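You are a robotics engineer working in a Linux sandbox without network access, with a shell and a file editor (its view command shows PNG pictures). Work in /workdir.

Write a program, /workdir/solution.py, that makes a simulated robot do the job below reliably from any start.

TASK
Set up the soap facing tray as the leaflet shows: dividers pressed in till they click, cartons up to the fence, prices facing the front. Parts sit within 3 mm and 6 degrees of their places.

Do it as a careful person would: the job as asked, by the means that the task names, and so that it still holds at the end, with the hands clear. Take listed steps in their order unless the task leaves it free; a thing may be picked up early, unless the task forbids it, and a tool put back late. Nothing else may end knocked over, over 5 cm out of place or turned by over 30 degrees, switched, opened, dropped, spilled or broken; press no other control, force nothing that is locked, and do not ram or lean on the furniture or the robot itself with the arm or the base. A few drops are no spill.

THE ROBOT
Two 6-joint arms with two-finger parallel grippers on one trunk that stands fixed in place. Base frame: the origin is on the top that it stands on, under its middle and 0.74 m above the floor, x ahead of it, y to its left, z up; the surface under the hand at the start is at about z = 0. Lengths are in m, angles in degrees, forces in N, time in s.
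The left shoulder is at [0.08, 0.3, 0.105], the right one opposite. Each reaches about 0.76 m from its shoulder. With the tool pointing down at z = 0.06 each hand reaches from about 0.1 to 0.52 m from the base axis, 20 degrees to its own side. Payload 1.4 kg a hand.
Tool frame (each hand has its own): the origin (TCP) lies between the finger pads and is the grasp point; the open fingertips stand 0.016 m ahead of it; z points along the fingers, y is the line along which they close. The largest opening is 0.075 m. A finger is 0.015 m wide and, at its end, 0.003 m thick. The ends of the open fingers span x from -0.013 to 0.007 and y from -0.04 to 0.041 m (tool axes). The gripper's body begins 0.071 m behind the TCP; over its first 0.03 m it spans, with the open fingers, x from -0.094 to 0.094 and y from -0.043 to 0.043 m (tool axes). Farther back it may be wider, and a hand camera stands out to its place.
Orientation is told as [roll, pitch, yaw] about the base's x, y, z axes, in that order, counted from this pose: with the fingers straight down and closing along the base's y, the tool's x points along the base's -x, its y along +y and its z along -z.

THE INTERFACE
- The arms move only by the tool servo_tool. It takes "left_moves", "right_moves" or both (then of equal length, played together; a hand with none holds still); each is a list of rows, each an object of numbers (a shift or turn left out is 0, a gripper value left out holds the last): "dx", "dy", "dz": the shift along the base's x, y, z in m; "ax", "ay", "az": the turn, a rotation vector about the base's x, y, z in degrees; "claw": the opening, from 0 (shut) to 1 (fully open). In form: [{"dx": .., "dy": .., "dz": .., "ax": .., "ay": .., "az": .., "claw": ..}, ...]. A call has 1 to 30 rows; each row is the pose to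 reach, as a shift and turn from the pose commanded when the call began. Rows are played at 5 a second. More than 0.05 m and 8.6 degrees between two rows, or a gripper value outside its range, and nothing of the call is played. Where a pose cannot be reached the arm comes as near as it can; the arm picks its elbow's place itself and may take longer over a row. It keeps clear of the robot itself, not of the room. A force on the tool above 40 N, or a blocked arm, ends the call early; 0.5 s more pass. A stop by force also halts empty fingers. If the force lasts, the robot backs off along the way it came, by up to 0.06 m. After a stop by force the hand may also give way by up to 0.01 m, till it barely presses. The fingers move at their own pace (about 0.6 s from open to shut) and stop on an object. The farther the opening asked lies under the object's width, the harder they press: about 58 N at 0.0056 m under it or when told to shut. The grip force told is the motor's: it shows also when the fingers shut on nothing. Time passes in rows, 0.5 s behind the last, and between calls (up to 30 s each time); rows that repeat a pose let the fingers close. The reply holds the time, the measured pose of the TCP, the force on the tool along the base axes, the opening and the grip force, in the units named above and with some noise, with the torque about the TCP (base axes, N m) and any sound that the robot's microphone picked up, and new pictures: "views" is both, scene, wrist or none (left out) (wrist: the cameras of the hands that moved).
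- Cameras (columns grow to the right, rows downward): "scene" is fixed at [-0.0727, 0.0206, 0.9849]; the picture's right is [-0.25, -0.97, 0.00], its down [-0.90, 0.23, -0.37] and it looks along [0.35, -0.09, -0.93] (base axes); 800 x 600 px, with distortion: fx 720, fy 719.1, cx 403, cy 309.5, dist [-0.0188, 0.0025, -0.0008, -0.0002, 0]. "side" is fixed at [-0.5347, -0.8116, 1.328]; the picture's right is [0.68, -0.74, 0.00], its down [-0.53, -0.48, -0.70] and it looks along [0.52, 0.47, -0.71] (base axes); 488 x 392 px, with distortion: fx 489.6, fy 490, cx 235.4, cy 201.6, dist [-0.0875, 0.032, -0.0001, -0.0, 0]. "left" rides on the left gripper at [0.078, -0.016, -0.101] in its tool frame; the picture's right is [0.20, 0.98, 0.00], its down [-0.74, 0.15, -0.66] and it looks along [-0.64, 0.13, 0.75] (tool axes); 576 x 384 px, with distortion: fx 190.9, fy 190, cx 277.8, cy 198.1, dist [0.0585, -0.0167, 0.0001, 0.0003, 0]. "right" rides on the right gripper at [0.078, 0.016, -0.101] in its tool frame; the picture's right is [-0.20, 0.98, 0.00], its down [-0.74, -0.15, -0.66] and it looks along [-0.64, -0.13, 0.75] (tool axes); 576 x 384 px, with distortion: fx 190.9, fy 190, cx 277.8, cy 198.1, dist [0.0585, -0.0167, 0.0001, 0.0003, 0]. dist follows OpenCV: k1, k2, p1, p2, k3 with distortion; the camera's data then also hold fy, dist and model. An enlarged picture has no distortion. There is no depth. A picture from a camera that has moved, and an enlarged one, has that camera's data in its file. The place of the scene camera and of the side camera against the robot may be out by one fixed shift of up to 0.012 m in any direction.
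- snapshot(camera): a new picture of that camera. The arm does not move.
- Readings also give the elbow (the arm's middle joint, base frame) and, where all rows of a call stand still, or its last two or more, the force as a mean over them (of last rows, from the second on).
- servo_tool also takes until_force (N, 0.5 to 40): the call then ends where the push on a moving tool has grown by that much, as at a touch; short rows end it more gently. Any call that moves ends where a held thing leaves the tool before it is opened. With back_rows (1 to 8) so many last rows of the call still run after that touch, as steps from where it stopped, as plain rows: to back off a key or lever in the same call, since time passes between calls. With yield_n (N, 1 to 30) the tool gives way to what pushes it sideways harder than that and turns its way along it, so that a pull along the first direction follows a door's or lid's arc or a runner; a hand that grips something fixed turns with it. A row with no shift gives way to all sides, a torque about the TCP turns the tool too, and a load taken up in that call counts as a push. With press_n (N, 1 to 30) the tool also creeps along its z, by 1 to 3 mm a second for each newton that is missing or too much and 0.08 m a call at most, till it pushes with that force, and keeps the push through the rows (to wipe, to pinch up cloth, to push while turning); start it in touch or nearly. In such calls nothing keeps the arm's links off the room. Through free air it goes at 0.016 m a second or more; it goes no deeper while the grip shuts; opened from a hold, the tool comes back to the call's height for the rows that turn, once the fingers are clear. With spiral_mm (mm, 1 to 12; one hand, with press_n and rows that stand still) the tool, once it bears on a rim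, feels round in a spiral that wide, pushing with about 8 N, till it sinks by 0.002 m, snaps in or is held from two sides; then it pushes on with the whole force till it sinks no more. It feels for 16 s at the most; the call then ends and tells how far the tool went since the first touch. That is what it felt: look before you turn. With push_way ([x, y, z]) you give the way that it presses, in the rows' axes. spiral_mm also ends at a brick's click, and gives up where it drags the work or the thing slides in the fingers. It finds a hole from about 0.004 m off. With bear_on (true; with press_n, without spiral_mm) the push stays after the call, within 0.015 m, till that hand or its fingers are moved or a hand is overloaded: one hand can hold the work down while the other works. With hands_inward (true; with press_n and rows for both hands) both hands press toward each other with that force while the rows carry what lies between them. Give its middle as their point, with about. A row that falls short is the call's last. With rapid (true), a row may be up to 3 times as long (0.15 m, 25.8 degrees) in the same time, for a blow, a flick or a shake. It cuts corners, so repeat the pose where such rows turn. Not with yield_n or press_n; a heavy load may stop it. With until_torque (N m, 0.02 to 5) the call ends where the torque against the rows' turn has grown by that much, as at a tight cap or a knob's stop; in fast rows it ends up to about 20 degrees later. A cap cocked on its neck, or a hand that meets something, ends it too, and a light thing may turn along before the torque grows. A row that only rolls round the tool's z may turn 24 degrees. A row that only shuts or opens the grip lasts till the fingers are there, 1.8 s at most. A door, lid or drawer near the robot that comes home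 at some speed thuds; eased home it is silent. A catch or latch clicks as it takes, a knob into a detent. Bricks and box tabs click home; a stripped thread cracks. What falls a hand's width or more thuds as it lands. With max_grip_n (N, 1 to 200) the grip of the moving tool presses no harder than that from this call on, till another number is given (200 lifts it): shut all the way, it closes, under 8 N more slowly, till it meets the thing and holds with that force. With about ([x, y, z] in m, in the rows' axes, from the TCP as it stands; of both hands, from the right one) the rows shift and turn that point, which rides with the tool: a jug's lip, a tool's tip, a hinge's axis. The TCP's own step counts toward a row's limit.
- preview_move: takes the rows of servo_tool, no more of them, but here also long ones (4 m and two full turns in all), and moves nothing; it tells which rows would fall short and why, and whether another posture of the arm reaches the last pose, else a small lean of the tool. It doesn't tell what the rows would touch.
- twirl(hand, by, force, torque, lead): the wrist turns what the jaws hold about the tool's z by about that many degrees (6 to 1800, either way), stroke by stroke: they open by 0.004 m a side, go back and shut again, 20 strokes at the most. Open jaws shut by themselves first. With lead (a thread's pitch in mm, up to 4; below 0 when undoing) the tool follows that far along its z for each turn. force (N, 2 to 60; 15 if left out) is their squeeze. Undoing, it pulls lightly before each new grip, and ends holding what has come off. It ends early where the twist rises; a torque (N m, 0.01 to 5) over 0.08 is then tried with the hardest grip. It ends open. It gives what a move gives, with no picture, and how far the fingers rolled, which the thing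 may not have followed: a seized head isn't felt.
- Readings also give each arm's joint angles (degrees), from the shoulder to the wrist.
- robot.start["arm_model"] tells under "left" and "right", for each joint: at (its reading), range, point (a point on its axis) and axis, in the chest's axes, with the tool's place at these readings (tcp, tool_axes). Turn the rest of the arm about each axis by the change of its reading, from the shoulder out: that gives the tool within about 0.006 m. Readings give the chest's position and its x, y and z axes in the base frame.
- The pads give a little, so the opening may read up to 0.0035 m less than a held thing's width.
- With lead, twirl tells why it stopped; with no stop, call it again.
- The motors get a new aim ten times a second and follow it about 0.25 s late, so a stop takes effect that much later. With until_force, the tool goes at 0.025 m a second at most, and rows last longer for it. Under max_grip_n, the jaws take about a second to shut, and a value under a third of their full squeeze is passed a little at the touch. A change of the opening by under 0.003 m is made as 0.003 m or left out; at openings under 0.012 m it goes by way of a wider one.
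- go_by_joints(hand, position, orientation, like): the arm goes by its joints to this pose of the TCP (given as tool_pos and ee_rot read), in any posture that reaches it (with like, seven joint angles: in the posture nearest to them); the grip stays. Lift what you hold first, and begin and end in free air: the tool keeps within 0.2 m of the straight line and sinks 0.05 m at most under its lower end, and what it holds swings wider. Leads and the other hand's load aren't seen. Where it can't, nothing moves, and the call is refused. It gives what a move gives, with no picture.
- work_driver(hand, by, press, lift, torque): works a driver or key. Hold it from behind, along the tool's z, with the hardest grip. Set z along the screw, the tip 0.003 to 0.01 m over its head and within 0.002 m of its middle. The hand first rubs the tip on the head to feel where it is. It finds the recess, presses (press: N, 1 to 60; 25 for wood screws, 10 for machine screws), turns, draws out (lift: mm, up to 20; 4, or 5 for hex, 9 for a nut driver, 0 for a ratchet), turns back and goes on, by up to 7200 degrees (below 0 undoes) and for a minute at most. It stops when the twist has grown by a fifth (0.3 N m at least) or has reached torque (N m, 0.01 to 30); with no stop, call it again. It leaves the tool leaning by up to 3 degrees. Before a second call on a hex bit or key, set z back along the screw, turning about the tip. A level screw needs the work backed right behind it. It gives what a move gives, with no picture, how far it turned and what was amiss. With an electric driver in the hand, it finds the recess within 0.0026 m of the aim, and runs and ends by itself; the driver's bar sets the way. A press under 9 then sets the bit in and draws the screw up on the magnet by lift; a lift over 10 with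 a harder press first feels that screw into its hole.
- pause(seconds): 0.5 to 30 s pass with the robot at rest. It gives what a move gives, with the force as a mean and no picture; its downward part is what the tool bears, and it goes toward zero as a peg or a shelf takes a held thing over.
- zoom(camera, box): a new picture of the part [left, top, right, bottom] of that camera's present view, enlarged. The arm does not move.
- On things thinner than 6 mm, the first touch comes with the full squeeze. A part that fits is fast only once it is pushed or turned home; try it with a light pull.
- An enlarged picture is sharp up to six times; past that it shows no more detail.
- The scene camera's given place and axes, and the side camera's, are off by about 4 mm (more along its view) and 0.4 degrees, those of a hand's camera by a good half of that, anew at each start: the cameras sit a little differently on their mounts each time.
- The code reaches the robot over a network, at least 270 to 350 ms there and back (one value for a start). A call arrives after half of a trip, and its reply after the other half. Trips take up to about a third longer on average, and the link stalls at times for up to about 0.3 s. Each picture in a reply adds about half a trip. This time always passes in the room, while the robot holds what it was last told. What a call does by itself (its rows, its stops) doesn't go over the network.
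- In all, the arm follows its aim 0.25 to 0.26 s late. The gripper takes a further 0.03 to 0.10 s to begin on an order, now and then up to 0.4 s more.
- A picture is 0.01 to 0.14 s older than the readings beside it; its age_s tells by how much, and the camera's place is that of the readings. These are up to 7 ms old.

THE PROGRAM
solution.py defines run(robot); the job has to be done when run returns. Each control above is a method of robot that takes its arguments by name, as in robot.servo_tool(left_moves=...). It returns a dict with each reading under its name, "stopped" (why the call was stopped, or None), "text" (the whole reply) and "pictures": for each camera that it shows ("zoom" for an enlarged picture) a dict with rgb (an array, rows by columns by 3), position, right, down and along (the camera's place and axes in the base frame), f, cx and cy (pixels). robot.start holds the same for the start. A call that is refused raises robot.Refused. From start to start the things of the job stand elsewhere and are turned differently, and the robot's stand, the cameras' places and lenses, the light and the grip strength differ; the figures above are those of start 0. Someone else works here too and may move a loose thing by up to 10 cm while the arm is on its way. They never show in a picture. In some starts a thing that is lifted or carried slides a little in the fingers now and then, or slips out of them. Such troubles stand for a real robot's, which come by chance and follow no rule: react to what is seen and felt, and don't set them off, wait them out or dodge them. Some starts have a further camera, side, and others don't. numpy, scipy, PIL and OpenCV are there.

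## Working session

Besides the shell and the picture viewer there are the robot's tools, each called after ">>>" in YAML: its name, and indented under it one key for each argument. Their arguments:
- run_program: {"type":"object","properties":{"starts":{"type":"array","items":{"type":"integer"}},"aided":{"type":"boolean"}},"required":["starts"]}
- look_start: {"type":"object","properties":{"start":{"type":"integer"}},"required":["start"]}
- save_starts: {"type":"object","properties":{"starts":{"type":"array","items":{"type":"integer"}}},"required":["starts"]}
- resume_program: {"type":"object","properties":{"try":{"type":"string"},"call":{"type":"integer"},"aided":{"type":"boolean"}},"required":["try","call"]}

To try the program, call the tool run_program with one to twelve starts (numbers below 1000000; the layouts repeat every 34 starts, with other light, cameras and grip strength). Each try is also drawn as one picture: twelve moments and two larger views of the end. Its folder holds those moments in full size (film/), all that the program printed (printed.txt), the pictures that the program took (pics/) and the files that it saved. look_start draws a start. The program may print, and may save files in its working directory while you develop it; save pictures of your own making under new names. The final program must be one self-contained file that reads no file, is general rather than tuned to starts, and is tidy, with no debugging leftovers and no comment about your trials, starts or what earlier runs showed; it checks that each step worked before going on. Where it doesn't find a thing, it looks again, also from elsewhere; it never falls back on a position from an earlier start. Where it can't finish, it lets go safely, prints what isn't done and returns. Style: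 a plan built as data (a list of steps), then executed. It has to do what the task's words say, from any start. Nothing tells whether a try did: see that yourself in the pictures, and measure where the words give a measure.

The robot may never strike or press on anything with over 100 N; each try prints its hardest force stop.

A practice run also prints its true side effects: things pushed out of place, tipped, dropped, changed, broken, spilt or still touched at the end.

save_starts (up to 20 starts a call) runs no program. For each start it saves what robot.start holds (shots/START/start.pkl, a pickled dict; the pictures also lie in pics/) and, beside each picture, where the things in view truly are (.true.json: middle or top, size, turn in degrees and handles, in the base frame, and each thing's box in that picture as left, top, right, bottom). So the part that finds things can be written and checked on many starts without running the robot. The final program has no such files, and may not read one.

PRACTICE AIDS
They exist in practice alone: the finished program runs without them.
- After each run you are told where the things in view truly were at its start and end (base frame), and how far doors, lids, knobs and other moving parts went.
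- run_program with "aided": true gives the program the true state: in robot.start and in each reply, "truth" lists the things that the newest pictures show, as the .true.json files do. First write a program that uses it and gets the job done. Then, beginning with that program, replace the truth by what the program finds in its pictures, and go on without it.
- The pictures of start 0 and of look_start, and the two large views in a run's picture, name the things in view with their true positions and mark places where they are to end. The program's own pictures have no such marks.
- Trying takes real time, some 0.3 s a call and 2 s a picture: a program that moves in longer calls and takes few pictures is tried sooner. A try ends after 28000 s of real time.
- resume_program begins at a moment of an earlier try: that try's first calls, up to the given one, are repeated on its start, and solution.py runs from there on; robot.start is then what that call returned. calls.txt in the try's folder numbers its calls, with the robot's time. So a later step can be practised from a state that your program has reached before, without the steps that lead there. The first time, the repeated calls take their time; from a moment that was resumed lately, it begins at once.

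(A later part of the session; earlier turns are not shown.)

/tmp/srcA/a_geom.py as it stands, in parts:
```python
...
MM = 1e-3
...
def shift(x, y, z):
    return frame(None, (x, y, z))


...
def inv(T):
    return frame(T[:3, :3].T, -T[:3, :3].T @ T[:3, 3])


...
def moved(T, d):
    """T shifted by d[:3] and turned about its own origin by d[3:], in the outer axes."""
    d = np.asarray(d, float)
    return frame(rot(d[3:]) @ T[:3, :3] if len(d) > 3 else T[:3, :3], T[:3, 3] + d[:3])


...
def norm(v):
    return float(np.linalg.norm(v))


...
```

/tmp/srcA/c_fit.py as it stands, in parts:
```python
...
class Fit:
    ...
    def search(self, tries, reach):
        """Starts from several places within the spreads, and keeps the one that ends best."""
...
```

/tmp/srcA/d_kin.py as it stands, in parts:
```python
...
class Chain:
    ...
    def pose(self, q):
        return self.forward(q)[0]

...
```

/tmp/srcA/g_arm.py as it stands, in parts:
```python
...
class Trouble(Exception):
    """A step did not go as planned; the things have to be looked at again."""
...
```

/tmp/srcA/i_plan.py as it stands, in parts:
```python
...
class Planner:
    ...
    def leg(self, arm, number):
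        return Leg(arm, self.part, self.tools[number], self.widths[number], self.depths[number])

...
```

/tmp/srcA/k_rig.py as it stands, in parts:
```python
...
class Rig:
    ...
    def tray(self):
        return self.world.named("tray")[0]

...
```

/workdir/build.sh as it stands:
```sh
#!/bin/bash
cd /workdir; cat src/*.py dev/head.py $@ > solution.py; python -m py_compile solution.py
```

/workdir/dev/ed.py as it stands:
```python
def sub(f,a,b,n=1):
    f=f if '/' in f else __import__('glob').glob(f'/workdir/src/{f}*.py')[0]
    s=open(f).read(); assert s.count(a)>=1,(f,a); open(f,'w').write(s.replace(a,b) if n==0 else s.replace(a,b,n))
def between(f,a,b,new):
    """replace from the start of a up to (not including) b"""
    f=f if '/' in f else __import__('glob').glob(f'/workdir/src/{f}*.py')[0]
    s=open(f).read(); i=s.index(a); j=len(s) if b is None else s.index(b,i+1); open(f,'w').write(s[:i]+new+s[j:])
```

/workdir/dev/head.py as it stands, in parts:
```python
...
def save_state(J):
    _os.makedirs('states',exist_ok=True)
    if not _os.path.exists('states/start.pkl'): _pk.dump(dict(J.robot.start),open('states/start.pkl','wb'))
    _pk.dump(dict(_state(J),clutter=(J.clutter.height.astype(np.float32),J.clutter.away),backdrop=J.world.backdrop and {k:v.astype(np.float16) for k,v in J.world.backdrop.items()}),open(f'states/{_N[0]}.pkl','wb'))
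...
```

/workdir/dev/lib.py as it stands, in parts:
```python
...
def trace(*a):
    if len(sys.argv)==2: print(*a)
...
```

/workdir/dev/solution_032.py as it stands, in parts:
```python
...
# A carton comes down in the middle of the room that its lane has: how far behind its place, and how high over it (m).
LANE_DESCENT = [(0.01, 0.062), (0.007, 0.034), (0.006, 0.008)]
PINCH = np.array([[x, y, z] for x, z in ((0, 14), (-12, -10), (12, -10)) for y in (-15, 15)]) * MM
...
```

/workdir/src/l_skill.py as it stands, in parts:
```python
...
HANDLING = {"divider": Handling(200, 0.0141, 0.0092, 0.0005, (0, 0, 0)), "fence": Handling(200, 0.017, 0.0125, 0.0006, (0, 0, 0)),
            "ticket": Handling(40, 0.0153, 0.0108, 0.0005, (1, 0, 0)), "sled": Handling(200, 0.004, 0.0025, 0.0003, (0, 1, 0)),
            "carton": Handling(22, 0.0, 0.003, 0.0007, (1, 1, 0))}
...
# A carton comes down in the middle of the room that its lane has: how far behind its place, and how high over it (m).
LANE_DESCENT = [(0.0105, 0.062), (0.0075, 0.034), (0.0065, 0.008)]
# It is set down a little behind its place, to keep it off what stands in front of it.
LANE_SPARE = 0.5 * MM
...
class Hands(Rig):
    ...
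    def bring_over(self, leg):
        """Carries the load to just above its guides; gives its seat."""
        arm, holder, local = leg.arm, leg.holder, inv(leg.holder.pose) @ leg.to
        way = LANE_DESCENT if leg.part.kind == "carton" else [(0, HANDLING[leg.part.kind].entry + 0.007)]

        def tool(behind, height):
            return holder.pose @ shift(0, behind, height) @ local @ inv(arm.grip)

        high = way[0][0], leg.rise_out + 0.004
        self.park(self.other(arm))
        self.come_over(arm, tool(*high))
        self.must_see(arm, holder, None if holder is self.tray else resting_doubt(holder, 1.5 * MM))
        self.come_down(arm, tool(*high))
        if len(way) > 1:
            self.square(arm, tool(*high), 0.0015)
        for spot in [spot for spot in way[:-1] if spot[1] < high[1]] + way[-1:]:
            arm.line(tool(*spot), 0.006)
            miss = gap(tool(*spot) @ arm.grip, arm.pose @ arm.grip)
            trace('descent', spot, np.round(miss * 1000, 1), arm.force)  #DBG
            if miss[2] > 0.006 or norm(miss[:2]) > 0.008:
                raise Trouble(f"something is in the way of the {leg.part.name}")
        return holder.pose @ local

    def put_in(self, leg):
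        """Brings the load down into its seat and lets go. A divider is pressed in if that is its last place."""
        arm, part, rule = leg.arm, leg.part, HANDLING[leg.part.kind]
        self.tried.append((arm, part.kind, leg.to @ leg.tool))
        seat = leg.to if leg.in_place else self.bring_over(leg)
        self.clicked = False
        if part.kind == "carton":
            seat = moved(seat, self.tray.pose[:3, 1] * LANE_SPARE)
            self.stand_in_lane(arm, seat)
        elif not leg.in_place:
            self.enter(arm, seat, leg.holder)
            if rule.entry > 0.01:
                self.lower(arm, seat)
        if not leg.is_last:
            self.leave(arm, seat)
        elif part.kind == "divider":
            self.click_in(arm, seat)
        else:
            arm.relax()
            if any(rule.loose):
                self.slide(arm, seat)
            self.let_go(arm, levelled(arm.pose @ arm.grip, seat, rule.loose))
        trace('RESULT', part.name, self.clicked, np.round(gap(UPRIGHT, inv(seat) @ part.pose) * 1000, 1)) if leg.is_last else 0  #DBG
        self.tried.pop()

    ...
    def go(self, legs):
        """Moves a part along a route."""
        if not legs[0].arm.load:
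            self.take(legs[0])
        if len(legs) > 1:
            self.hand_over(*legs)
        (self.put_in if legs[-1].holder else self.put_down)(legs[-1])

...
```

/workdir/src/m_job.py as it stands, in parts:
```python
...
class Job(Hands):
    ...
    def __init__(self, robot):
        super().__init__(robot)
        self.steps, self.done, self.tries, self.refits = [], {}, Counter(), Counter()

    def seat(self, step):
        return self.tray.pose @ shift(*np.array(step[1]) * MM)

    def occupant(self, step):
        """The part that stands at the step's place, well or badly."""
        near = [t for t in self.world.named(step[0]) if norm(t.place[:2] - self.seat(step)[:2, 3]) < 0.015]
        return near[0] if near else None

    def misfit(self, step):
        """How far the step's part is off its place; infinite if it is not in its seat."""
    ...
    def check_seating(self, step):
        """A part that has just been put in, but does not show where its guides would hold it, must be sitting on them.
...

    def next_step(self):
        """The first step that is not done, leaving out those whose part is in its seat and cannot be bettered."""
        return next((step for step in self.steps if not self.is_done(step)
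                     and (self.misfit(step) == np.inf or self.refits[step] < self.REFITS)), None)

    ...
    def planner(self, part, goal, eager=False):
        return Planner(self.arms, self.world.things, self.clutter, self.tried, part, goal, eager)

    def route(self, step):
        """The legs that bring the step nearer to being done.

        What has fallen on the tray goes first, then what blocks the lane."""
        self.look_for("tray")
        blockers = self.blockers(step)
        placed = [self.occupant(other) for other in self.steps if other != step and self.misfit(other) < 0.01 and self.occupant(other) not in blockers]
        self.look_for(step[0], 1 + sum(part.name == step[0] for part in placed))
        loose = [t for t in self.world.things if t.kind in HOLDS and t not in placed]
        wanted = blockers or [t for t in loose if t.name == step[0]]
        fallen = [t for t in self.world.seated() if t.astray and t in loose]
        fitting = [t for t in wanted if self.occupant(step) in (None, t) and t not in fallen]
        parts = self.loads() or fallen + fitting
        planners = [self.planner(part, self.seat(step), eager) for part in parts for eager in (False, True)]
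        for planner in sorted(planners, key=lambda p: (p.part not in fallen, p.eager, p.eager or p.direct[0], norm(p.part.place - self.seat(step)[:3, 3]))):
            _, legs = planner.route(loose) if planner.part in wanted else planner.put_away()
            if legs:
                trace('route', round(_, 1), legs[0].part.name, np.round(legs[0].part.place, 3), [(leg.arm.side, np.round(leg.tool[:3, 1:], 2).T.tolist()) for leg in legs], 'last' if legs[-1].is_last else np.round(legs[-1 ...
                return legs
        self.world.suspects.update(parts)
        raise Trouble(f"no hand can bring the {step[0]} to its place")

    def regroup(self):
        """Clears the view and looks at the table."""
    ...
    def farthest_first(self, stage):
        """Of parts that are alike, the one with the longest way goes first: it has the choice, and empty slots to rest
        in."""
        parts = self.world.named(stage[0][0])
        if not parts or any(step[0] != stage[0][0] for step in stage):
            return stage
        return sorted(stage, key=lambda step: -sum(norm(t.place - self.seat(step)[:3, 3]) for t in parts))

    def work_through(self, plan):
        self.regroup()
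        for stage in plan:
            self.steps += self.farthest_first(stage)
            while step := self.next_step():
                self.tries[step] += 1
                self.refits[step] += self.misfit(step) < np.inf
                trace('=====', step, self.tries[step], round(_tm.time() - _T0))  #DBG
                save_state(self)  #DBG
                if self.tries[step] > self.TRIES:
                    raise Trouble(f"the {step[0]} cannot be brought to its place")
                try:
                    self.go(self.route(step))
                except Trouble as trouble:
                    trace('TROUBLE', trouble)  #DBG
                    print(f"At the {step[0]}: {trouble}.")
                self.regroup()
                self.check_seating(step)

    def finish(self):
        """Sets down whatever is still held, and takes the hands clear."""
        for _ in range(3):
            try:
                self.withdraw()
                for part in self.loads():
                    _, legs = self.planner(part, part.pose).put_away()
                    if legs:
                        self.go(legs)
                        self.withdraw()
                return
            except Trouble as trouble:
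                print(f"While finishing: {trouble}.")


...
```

```bash
cd /workdir && export OMP_NUM_THREADS=1; cat > dev/t_refit.py <<'E'
"""each carton placement: hand's own result and the scene's estimate, in the tray frame against nominal"""
import sys,re,glob,numpy as np
np.set_printoptions(precision=1,suppress=True,linewidth=200)
KIND=sys.argv[1]
for d in [d for a in sys.argv[2:] for d in sorted(glob.glob(f'/workdir/runs/{a}*'))]:
    rows=[]; got=False
    for l in open(d+'/trace.txt'):
        m=re.search(r"===== \('(.*?)', \((.*?)\)\) (\d+)",l)
        if m: step=m[1],np.array(m[2].split(','),float),int(m[3]); got=False; slid=''; drops=0
        if ' route ' in l: inplace='in place' in l; g=re.findall(r"\('(left|right)', \[\[(.*?)\], \[(.*?)\]",l)[-1]; call=l.split()[0]
        if 'slid' in l: slid=l.split('slid')[1].strip()
        if 'dropped' in l: drops+=1
        if 'RESULT' in l: got=True
        m=re.search(r'seated (.*?) ([\d.]+) [\d.]+ \[(.*?)\].*true \[(.*?)\] tilt \d+ est-true \[(.*?)\]',l)
        if m and got and m[1]==step[0] and KIND in m[1]:
            t=np.array(m[4].split(),float); e=np.array(m[5].split(),float); est=(t+e)[:2]
            if np.linalg.norm(est-step[1][:2])<8:
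                got=False; s=[np.array(x.split(),float)[:2] for x in re.findall(r'\[(.*?)\]',slid)]
                rows.append((step[0],step[1][1],inplace,f"{call:7s}{step[0][:6]} {step[1][1]:6.1f} {'IN' if inplace else '  '} {g[0][0]} close {'x' if g[1].replace('-','').startswith('1') else 'y'} z[{g[2]}] drops {drops} hand {s[0] if s else ''} {s[1] if s else ''} scene {est-step[1][:2]} true {t[:2]-step[1][:2]}"))
    keys={r[:2] for r in rows if r[2]}
    print('#',d[-12:])
    for r in rows:
        if r[:2] in keys: print('  ',r[3])
E
python dev/t_refit.py carton 033
```

```text
# 033_start120
   [525]  pink c  -27.8    l close y z[-0.34, 0.0, -0.94] drops 1 hand [ 0.1 -0.8] [ 0.1 -0.8] scene [0.  1.5] true [-0.3  1.5]
   [559]  pink c  -27.8 IN l close x z[0.0, -0.17, -0.98] drops 2 hand [-0.2  1.3] [-0.3  0.6] scene [-0.1 -0.5] true [-0.3 -0.5]
   [624]  yellow  -27.8    r close x z[0.0, -0.5, -0.87] drops 1 hand [ 0.3 -0.5] [ 0.3 -0.5] scene [-0.8 -1.4] true [-1.3 -2.9]
   [661]  yellow  -27.8 IN r close y z[0.17, 0.0, -0.98] drops 1 hand [1.3 0.6] [0.8 0.5] scene [1.  0.5] true [ 0.7 -1. ]
# 033_start136
# 033_start137
# 033_start138
# 033_start139
   [659]  green   -27.8    r close x z[0.0, -0.34, -0.94] drops 1 hand [ 1.3 -0.6] [ 0.5 -0.1] scene [-1.5 -1.1] true [-1.  -1.3]
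   [691]  green   -27.8 IN r close y z[0.34, 0.0, -0.94] drops 1 hand [-0.  -0.6] [-0.  -0.6] scene [0.8 2. ] true [0.8 1.8]
   [723]  green   -27.8 IN r close y z[0.34, 0.0, -0.94] drops 1 hand [-0.3 -0.8] [-0.3 -0.8] scene [-1.1  0.8] true [-1.1  0.7]
# 033_start140
   [746]  yellow    3.2    r close x z[0.0, -0.5, -0.87] drops 1 hand [-0.5 -1.4] [ 0. -1.] scene [0.9 1.5] true [0.9 0.9]
   [787]  yellow    3.2 IN r close x z[0.0, -0.34, -0.94] drops 2 hand [-0.7  1.3] [-0.4  1. ] scene [0.8 0.9] true [0.9 0.9]
# 033_start141
   [664]  yellow  -27.8    r close x z[0.0, -0.34, -0.94] drops 1 hand [-0.  -0.2] [-0.  -0.2] scene [-0.7 -1.3] true [-0.8 -1. ]
   [697]  yellow  -27.8 IN l close y z[-0.17, 0.0, -0.98] drops 1 hand [ 0.4 -0.3] [ 0.4 -0.3] scene [-0.1  1.7] true [0.4 2. ]
   [724]  yellow  -27.8 IN l close y z[-0.17, 0.0, -0.98] drops 1 hand [0.4 0. ] [0.4 0. ] scene [1.7 1.2] true [2.3 0.8]
   [748]  yellow  -27.8 IN l close y z[-0.34, 0.0, -0.94] drops 2 hand [0.5 0.5] [0.5 0.5] scene [-0.1  1.2] true [0.3 1. ]
# 033_start142
   [674]  green   -27.8    l close x z[0.0, -0.34, -0.94] drops 1 hand [ 1. -1.] [-0.4 -0.4] scene [ 1.8 -1.9] true [ 2.  -3.3]
   [706]  green   -27.8 IN l close x z[0.0, -0.17, -0.98] drops 1 hand [-0.6  0.3] [-0.6  0.3] scene [ 0.7 -0.1] true [ 1.1 -1.2]
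   [897]  yellow    3.2    r close x z[0.0, -0.5, -0.87] drops 1 hand [-1.7 -1.3] [-0.7 -0.3] scene [ 0.  -2.1] true [ 0.  -3.5]
   [937]  yellow    3.2 IN l close x z[0.0, -0.34, -0.94] drops 1 hand [-1.1 -0.9] [-0.5 -0.3] scene [0.3 1.3] true [0.2 0.5]
# 033_start143
   [667]  pink c  -27.8    r close x z[0.0, -0.17, -0.98] drops 1 hand [-0.1  0.6] [-0.1  0.6] scene [-0.4  2.1] true [-0.5  2.4]
   [692]  pink c  -27.8 IN r close x z[0.0, -0.17, -0.98] drops 1 hand [-1.1  0.7] [-0.5  0.4] scene [-0.4  2. ] true [-0.5  2.4]
   [713]  pink c  -27.8 IN r close x z[0.0, -0.17, -0.98] drops 2 hand [-0.6  1.4] [-0.1  1.1] scene [0.  2.2] true [-0.5  2.4]
   [746]  pink c  -27.8 IN r close x z[0.0, -0.17, -0.98] drops 2 hand [0.2 1. ] [-0.1  0.6] scene [0.2 2.1] true [0.5 2.5]
   [769]  pink c  -27.8 IN r close x z[0.0, -0.17, -0.98] drops 1 hand [0.5 0.5] [0.5 0.5] scene [0.3 1.4] true [0.6 1.5]
   [788]  green   -27.8    r close x z[0.0, -0.17, -0.98] drops 1 hand [0.5 0.5] [0.5 0.5] scene [-0.2  1.6] true [0.1 1.6]
   [817]  green   -27.8 IN r close y z[0.17, 0.0, -0.98] drops 2 hand [1.5 0.8] [-0.5  0. ] scene [0.  0.3] true [0.2 0.6]
   [848]  yellow  -27.8    r close x z[0.0, -0.17, -0.98] drops 1 hand [-0.6  0.6] [-0.6  0.6] scene [-0.5  1.5] true [-0.5  1.7]
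   [881]  yellow  -27.8 IN r close y z[0.17, 0.0, -0.98] drops 2 hand [-0.3  1.3] [0.5 0.4] scene [-0.6  1. ] true [-0.4  0.7]
   [943]  pink c    3.2    r close x z[0.0, 0.17, -0.98] drops 5 hand [-0.8 -2.2] [-0.9 -0.5] scene [1.  2.6] true [0.8 2.8]
   [1010] pink c    3.2 IN r close x z[0.0, 0.5, -0.87] drops 1 hand [-0.5 -0.8] [-0.5 -0.8] scene [-0.9  2.2] true [-1.2  2.5]
   [1029] pink c  -27.8 IN r close x z[0.0, -0.17, -0.98] drops 1 hand [ 0.4 -0.2] [ 0.4 -0.2] scene [0.4 0.9] true [0.7 0.5]
   [1054] pink c    3.2 IN r close x z[0.0, 0.17, -0.98] drops 2 hand [ 0.5 -1.7] [ 0.3 -0.8] scene [-0.5  2.4] true [-0.2  2.6]
   [1085] pink c    3.2 IN r close x z[0.0, 0.17, -0.98] drops 2 hand [ 0.7 -1.6] [ 0.9 -1.2] scene [-1.   2.2] true [-1.2  2.5]
   [1119] pink c    3.2 IN r close x z[0.0, 0.34, -0.94] drops 2 hand [ 0.9 -1.8] [ 0.7 -0.2] scene [0.3 1.9] true [0.  1.6]
   [1149] green     3.2    r close x z[0.0, -0.34, -0.94] drops 1 hand [1.9 0.8] [-0.2  0.4] scene [-0.3  1.5] true [-0.6  1.8]
   [1178] green     3.2 IN r close x z[0.0, -0.17, -0.98] drops 2 hand [-0.1  1.1] [0.1 0.7] scene [-0.4  1.9] true [-0.6  1.8]
   [1209] green     3.2 IN r close x z[0.0, -0.17, -0.98] drops 2 hand [-0.2  1.5] [0.4 1.6] scene [-0.2  2.2] true [-0.6  1.8]
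   [1241] green   -27.8 IN r close x z[0.0, -0.17, -0.98] drops 2 hand [0.4 1.2] [0.4 1.2] scene [0.  0.6] true [0.2 0.6]
   [1275] green     3.2 IN r close x z[0.0, -0.17, -0.98] drops 2 hand [-0.4  1.9] [-0.5  1. ] scene [-0.6  2.3] true [-0.7  2.8]
   [1309] green   -27.8 IN r close x z[0.0, -0.17, -0.98] drops 1 hand [-0.8  0.8] [-0.6  0.8] scene [0.2 1.6] true [0.1 1.6]
   [1334] green     3.2 IN r close x z[0.0, -0.17, -0.98] drops 2 hand [0.1 2.2] [0.1 0.6] scene [-0.2  2.1] true [-0.6  1.8]
   [1362] green   -27.8 IN r close x z[0.0, -0.17, -0.98] drops 2 hand [0.9 1. ] [0.5 0.9] scene [0.4 1.5] true [0.1 1.6]
   [1392] yellow    3.2    r close x z[0.0, -0.34, -0.94] drops 1 hand [0.9 0.5] [0.8 0.4] scene [0.2 1.6] true [0. 1.]
   [1422] yellow    3.2 IN r close x z[0.0, -0.17, -0.98] drops 2 hand [0.  2.3] [0.1 1.4] scene [0.  2.2] true [-0.1  2. ]
   [1459] yellow  -27.8 IN r close x z[0.0, -0.17, -0.98] drops 1 hand [0.1 0.7] [0.1 0.7] scene [0.5 1.1] true [0.6 0.8]
   [1481] yellow    3.2 IN r close x z[0.0, -0.17, -0.98] drops 2 hand [-0.9  1.1] [-0.7  0.5] scene [0.1 1.8] true [-0.1  2. ]
# 033_start144
   [470]  pink c  -27.8    l close y z[-0.34, 0.0, -0.94] drops 1 hand [-1.   0.3] [-0.2 -0. ] scene [1.5 0.4] true [ 1.3 -0.4]
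   [513]  pink c  -27.8 IN l close x z[0.0, -0.17, -0.98] drops 1 hand [-0.3  0.8] [-0.2  0.5] scene [ 0.3 -1. ] true [ 0.2 -1.4]
   [629]  green     3.2    r close x z[0.0, -0.64, -0.77] drops 2 hand [ 0.2 -1.5] [ 0.1 -0.8] scene [0.  1.5] true [0.1 0.8]
   [683]  green     3.2 IN l close x z[0.0, -0.34, -0.94] drops 1 hand [1.1 0.4] [0.6 0.4] scene [-0.1  0.4] true [-0.9 -0.2]
# 033_start145
   [608]  pink c  -27.8    r close y z[0.34, 0.0, -0.94] drops 1 hand [ 1.3 -0.8] [ 1.3 -0.8] scene [-0.9  1.7] true [-0.9  0.6]
   [643]  pink c  -27.8 IN l close x z[0.0, -0.17, -0.98] drops 2 hand [0.7 0.4] [0.7 0.4] scene [0.  0.2] true [ 0.3 -1.3]
   [732]  pink c    3.2    r close x z[0.0, -0.64, -0.77] drops 2 hand [0.2 1.3] [0.4 0.4] scene [0.7 1.3] true [ 0.5 -0.2]
   [774]  pink c    3.2 IN l close x z[0.0, -0.17, -0.98] drops 1 hand [-0.7  0.5] [-0.7  0.5] scene [0.1 0.4] true [ 0.6 -1.2]
# 033_start148
   [640]  pink c  -27.8    r close y z[0.5, 0.0, -0.87] drops 1 hand [-0.1  0.8] [-0.1  0.8] scene [-0.1 -2. ] true [ 0.7 -1.6]
   [675]  pink c  -27.8 IN l close x z[0.0, -0.17, -0.98] drops 1 hand [0.9 0.9] [-0.5 -0.6] scene [0.8 0.7] true [1.5 1.5]
   [861]  yellow    3.2    r close x z[0.0, -0.5, -0.87] drops 1 hand [1.3 0.3] [ 0.6 -0.1] scene [2.1 0. ] true [ 2.  -0.7]
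   [899]  yellow    3.2 IN r close x z[0.0, -0.34, -0.94] drops 2 hand [ 0.  -1.5] [ 0.5 -0.8] scene [0.8 1.4] true [0.9 1.2]
   [930]  yellow    3.2 IN r close x z[0.0, -0.34, -0.94] drops 1 hand [-1.5  0.3] [-0.2  0. ] scene [-0.6 -0.7] true [-1.  -0.9]
```

```bash
cd /workdir && python - <<'E'
import sys; sys.path.insert(0,'dev')
from ed import *
sub('l_skill','[(0.0105, 0.062), (0.0075, 0.034), (0.0065, 0.008)]','[(0.01, 0.062), (0.007, 0.034), (0.006, 0.008)]')
sub('l_skill','''            seat = moved(seat, self.tray.pose[:3, 1] * LANE_SPARE)
''','')
sub('l_skill','''        arm, holder, local = leg.arm, leg.holder, inv(leg.holder.pose) @ leg.to
        way = LANE_DESCENT if leg.part.kind == "carton" else [(0, HANDLING[leg.part.kind].entry + 0.007)]
''','''        arm, holder, is_carton = leg.arm, leg.holder, leg.part.kind == "carton"
        local = shift(0, LANE_SPARE * is_carton, 0) @ inv(holder.pose) @ leg.to
        way = LANE_DESCENT if is_carton else [(0, HANDLING[leg.part.kind].entry + 0.007)]
''')
sub('m_job','''        self.steps, self.done, self.tries, self.refits = [], {}, Counter(), Counter()
''','''        self.steps, self.done, self.aims, self.tries, self.refits = [], {}, {}, Counter(), Counter()
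''')
sub('m_job','''    def next_step(self):
''','''    def correct_aim(self, step):
        """Where a refit has left a part off its place, the next one aims the other way."""
        if self.misfit(step) < np.inf:
            part = self.occupant(step)
            off = (inv(self.seat(step)) @ part.pose)[:3, 3] * HANDLING[part.kind].loose
            self.aims[step] = np.clip(self.aims.get(step, 0) - 0.6 * off, -2 * MM, 2 * MM)

    def goal(self, step):
        """Where to bring the step's part."""
        return self.seat(step) @ shift(*self.aims.get(step, np.zeros(3)) * (self.misfit(step) < np.inf))

    def next_step(self):
''')
sub('m_job','self.planner(part, self.seat(step), eager)','self.planner(part, self.goal(step), eager)')
between('m_job','    def work_through','    def finish','''    def attempt(self, step):
        """Makes one move towards a step, and looks at what has come of it."""
        refitted = False
        try:
            legs = self.route(step)
            self.go(legs)
            refitted = legs[0].in_place
        except Trouble as trouble:
            trace('TROUBLE', trouble)  #DBG
            print(f"At the {step[0]}: {trouble}.")
        self.regroup()
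        self.check_seating(step)
        if refitted:
            self.correct_aim(step)

    def work_through(self, plan):
        self.regroup()
        for stage in plan:
            self.steps += self.farthest_first(stage)
            while step := self.next_step():
                self.tries[step] += 1
                self.refits[step] += self.misfit(step) < np.inf
                trace('=====', step, self.tries[step], round(_tm.time() - _T0))  #DBG
                save_state(self)  #DBG
                if self.tries[step] > self.TRIES:
                    raise Trouble(f"the {step[0]} cannot be brought to its place")
                self.attempt(step)

''')
E
grep -n "def shift" -A4 src/a_geom.py; sed -n 1,200p dev/head.py | grep -n "load_state" -A22 | head -70; grep -E "sticks|fence pushed| down " runs/033_start141/trace.txt runs/033_start143/trace.txt runs/033_start139/trace.txt | cut -c1-170 | head -50
```

```text
47:def shift(x, y, z):
48-    return frame(None, (x, y, z))
49-
50-
51-def turn(axis, angle):
52:def load_state(robot,run,call,kind='states'):
53-    d=f'/workdir/runs/{run}/states'; S=_pk.load(open(f'{d}/../{kind}/{call}.pkl','rb')); J=Job(_Shim(robot,_pk.load(open(f'{d}/start.pkl','rb'))))
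54-    T=J.world.things=[Thing(*t[:2]) for t in S['things']]; J.eye.pose=S['eye']; J.scene.table=S.get('table',J.scene.table); J.clutter.height,J.clutter.away=S.get('clutter',(J.clutter.height,J.clutter.away)); J.S=S; J.world.backdrop={k:v.astype(np.float32) for k,v in (S.get('backdrop') or {}).items()}; J.steps=S['steps']; J.world.fast=S['fast']; J.world.groups=S['groups']; J.tried=[(J.arms[a],k,p) for a,k,p in S['tried']]
55-    for t,s in zip(T,S['things']): t.doubt=s[2]; t.astray=len(s)>3 and s[3]
56-    for a,D in zip(J.arms,S['arms']):
57-        for k in _ARMKEYS: setattr(a,k,D.get(k,False))
58-        a.load=None if D['load'] is None else T[D['load']]; a.offset.state,a.offset.cover,a.offset.last=D['offset']; a.leg=D['leg'] and Leg(a,a.load,*D['leg'])
59-    _N[0]=call
60-    return J
61-def seat_error(world,part):
62-    class R: tray=world.named('tray')[0] if world.named('tray') else None
63-    return _truth_error(R,part) if R.tray and part is not R.tray else ''
runs/033_start141/trace.txt:[58] down [-0.1  0.4 -1.1 -0.1  6.2  0.2] [-2.4  2.2  0. ]
runs/033_start141/trace.txt:[88] down [-0.4  0.8 -0.6  0.1 -2.   2.9] [-1.3 -0.3  2.9]
runs/033_start141/trace.txt:[122] down [-0.9  0.  -0.2  2.9  5.3 -3. ] [-3.5  2.7  0.9]
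runs/033_start141/trace.txt:[151] down [-0.6  0.5  0.2 -0.   1.5 -2.4] [-3.9  1.1  1. ]
runs/033_start141/trace.txt:[331] down [ 0.4 -0.4 -1.4 -3.6 -0.5 -3. ] [-2.9  1.9  0.4]
runs/033_start141/trace.txt:[401] down [-0.1 -0.2 -1.2  5.7  9.5  0.6] [-1.2  0.4  1.4]
runs/033_start141/trace.txt:[460] down [ 0.3 -1.1  8.  -1.6 -3.5 -2.7] [-2.6  2.3  5.9]
runs/033_start141/trace.txt:[460] TROUBLE the green ticket sticks in its guides
runs/033_start141/trace.txt:[491] down [-0.5 -0.4 -0.8 13.2  6.  -2.9] [-0.4  1.9  1.1]
runs/033_start141/trace.txt:[541] down [-0.2 -0.4  6.7 -0.  -3.8 -3.4] [-3.8  4.6  3.4]
runs/033_start141/trace.txt:[541] TROUBLE the yellow ticket sticks in its guides
runs/033_start141/trace.txt:[584] down [ 0.1  0.2 -1.6  2.   1.7 -3.4] [-2.   3.5  0.5]
runs/033_start143/trace.txt:[55] down [ 0.4  0.2  0.2  3.  -0.4 -2.7] [-2.7  0.4  2.5]
runs/033_start143/trace.txt:[91] down [ 1.2 -0.4  0.5 -0.6  6.3 -1.3] [-2.7 -0.2  1.6]
runs/033_start143/trace.txt:[124] down [ 1.1  0.3  0.4 -2.9 -1.8  4.1] [-2.7 -0.2  2.8]
runs/033_start143/trace.txt:[157] down [-1.2  0.2  0.1 -0.1  4.2  2.8] [-1.4 -0.1  2.7]
runs/033_start143/trace.txt:[374] down [-0.3  1.   0.4  2.2  4.2  0.5] [-3.7 -1.3  1. ]
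runs/033_start143/trace.txt:[473] down [-0.4 -1.6 -1.2 -2.   8.2 -1.3] [-1.5 -0.4  1.5]
runs/033_start143/trace.txt:[542] down [  2.7   0.1   9.    0.2 -10.6   0.6] [-3.3 -0.8  4.6]
runs/033_start143/trace.txt:[542] TROUBLE the green ticket sticks in its guides
runs/033_start143/trace.txt:[564] down [ 0.2  0.8  0.7  0.3 -0.1  1.7] [-1.1  0.2  2. ]
runs/033_start143/trace.txt:[639] down [ 0.5  0.7  0.6  1.1 11.1 -4.2] [-4.6 -1.6  0.6]
runs/033_start139/trace.txt:[64] down [-0.3  0.2  0.5  3.   1.5 -0.4] [-0.9 -0.6  3.7]
runs/033_start139/trace.txt:[98] down [-0.9 -0.2  0.2  4.5  2.5 -1.1] [-5.   5.3  1.1]
runs/033_start139/trace.txt:[131] down [-0.8 -0.7  0.   3.6  2.4  0.7] [-5.   4.4  0.5]
runs/033_start139/trace.txt:[162] down [-0.6 -0.6  0.5  6.2  7.8 -2.4] [-6.2  4.4 -0.4]
runs/033_start139/trace.txt:[392] down [ 1.   2.7  5.1 11.7  3.3 -2.3] [-4.1 -2.5  3.8]
runs/033_start139/trace.txt:[395] fence pushed [ 0.2  4.4  6.1 15.1  6.5 -1.2] [ 0.9 -0.2  0.6]
runs/033_start139/trace.txt:[395] TROUBLE the fence sticks in its guides
runs/033_start139/trace.txt:[422] down [ 0.4  0.3  3.1  0.3 -4.6 -2.1] [-1.7 -1.2  4.5]
runs/033_start139/trace.txt:[425] fence pushed [ 0.4  0.5  1.7 -5.  -1.4 -0.8] [-0.5 -0.9  0.1]
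runs/033_start139/trace.txt:[472] down [  1.    0.7   0.4 -10.5  -5.4  -0.4] [-0.3 -3.   1.8]
runs/033_start139/trace.txt:[529] down [-0.7 -0.7 -0.5  1.8 -0.6  1.8] [-2.7 -1.9  0.7]
runs/033_start139/trace.txt:[583] down [-0.3 -0.5 -0.8  3.4  4.8  0.2] [ 0.3  0.9 -0.3]
```

```bash
cd /workdir && ./build.sh && python -c "import solution" && echo ok
```

```text
ok
```

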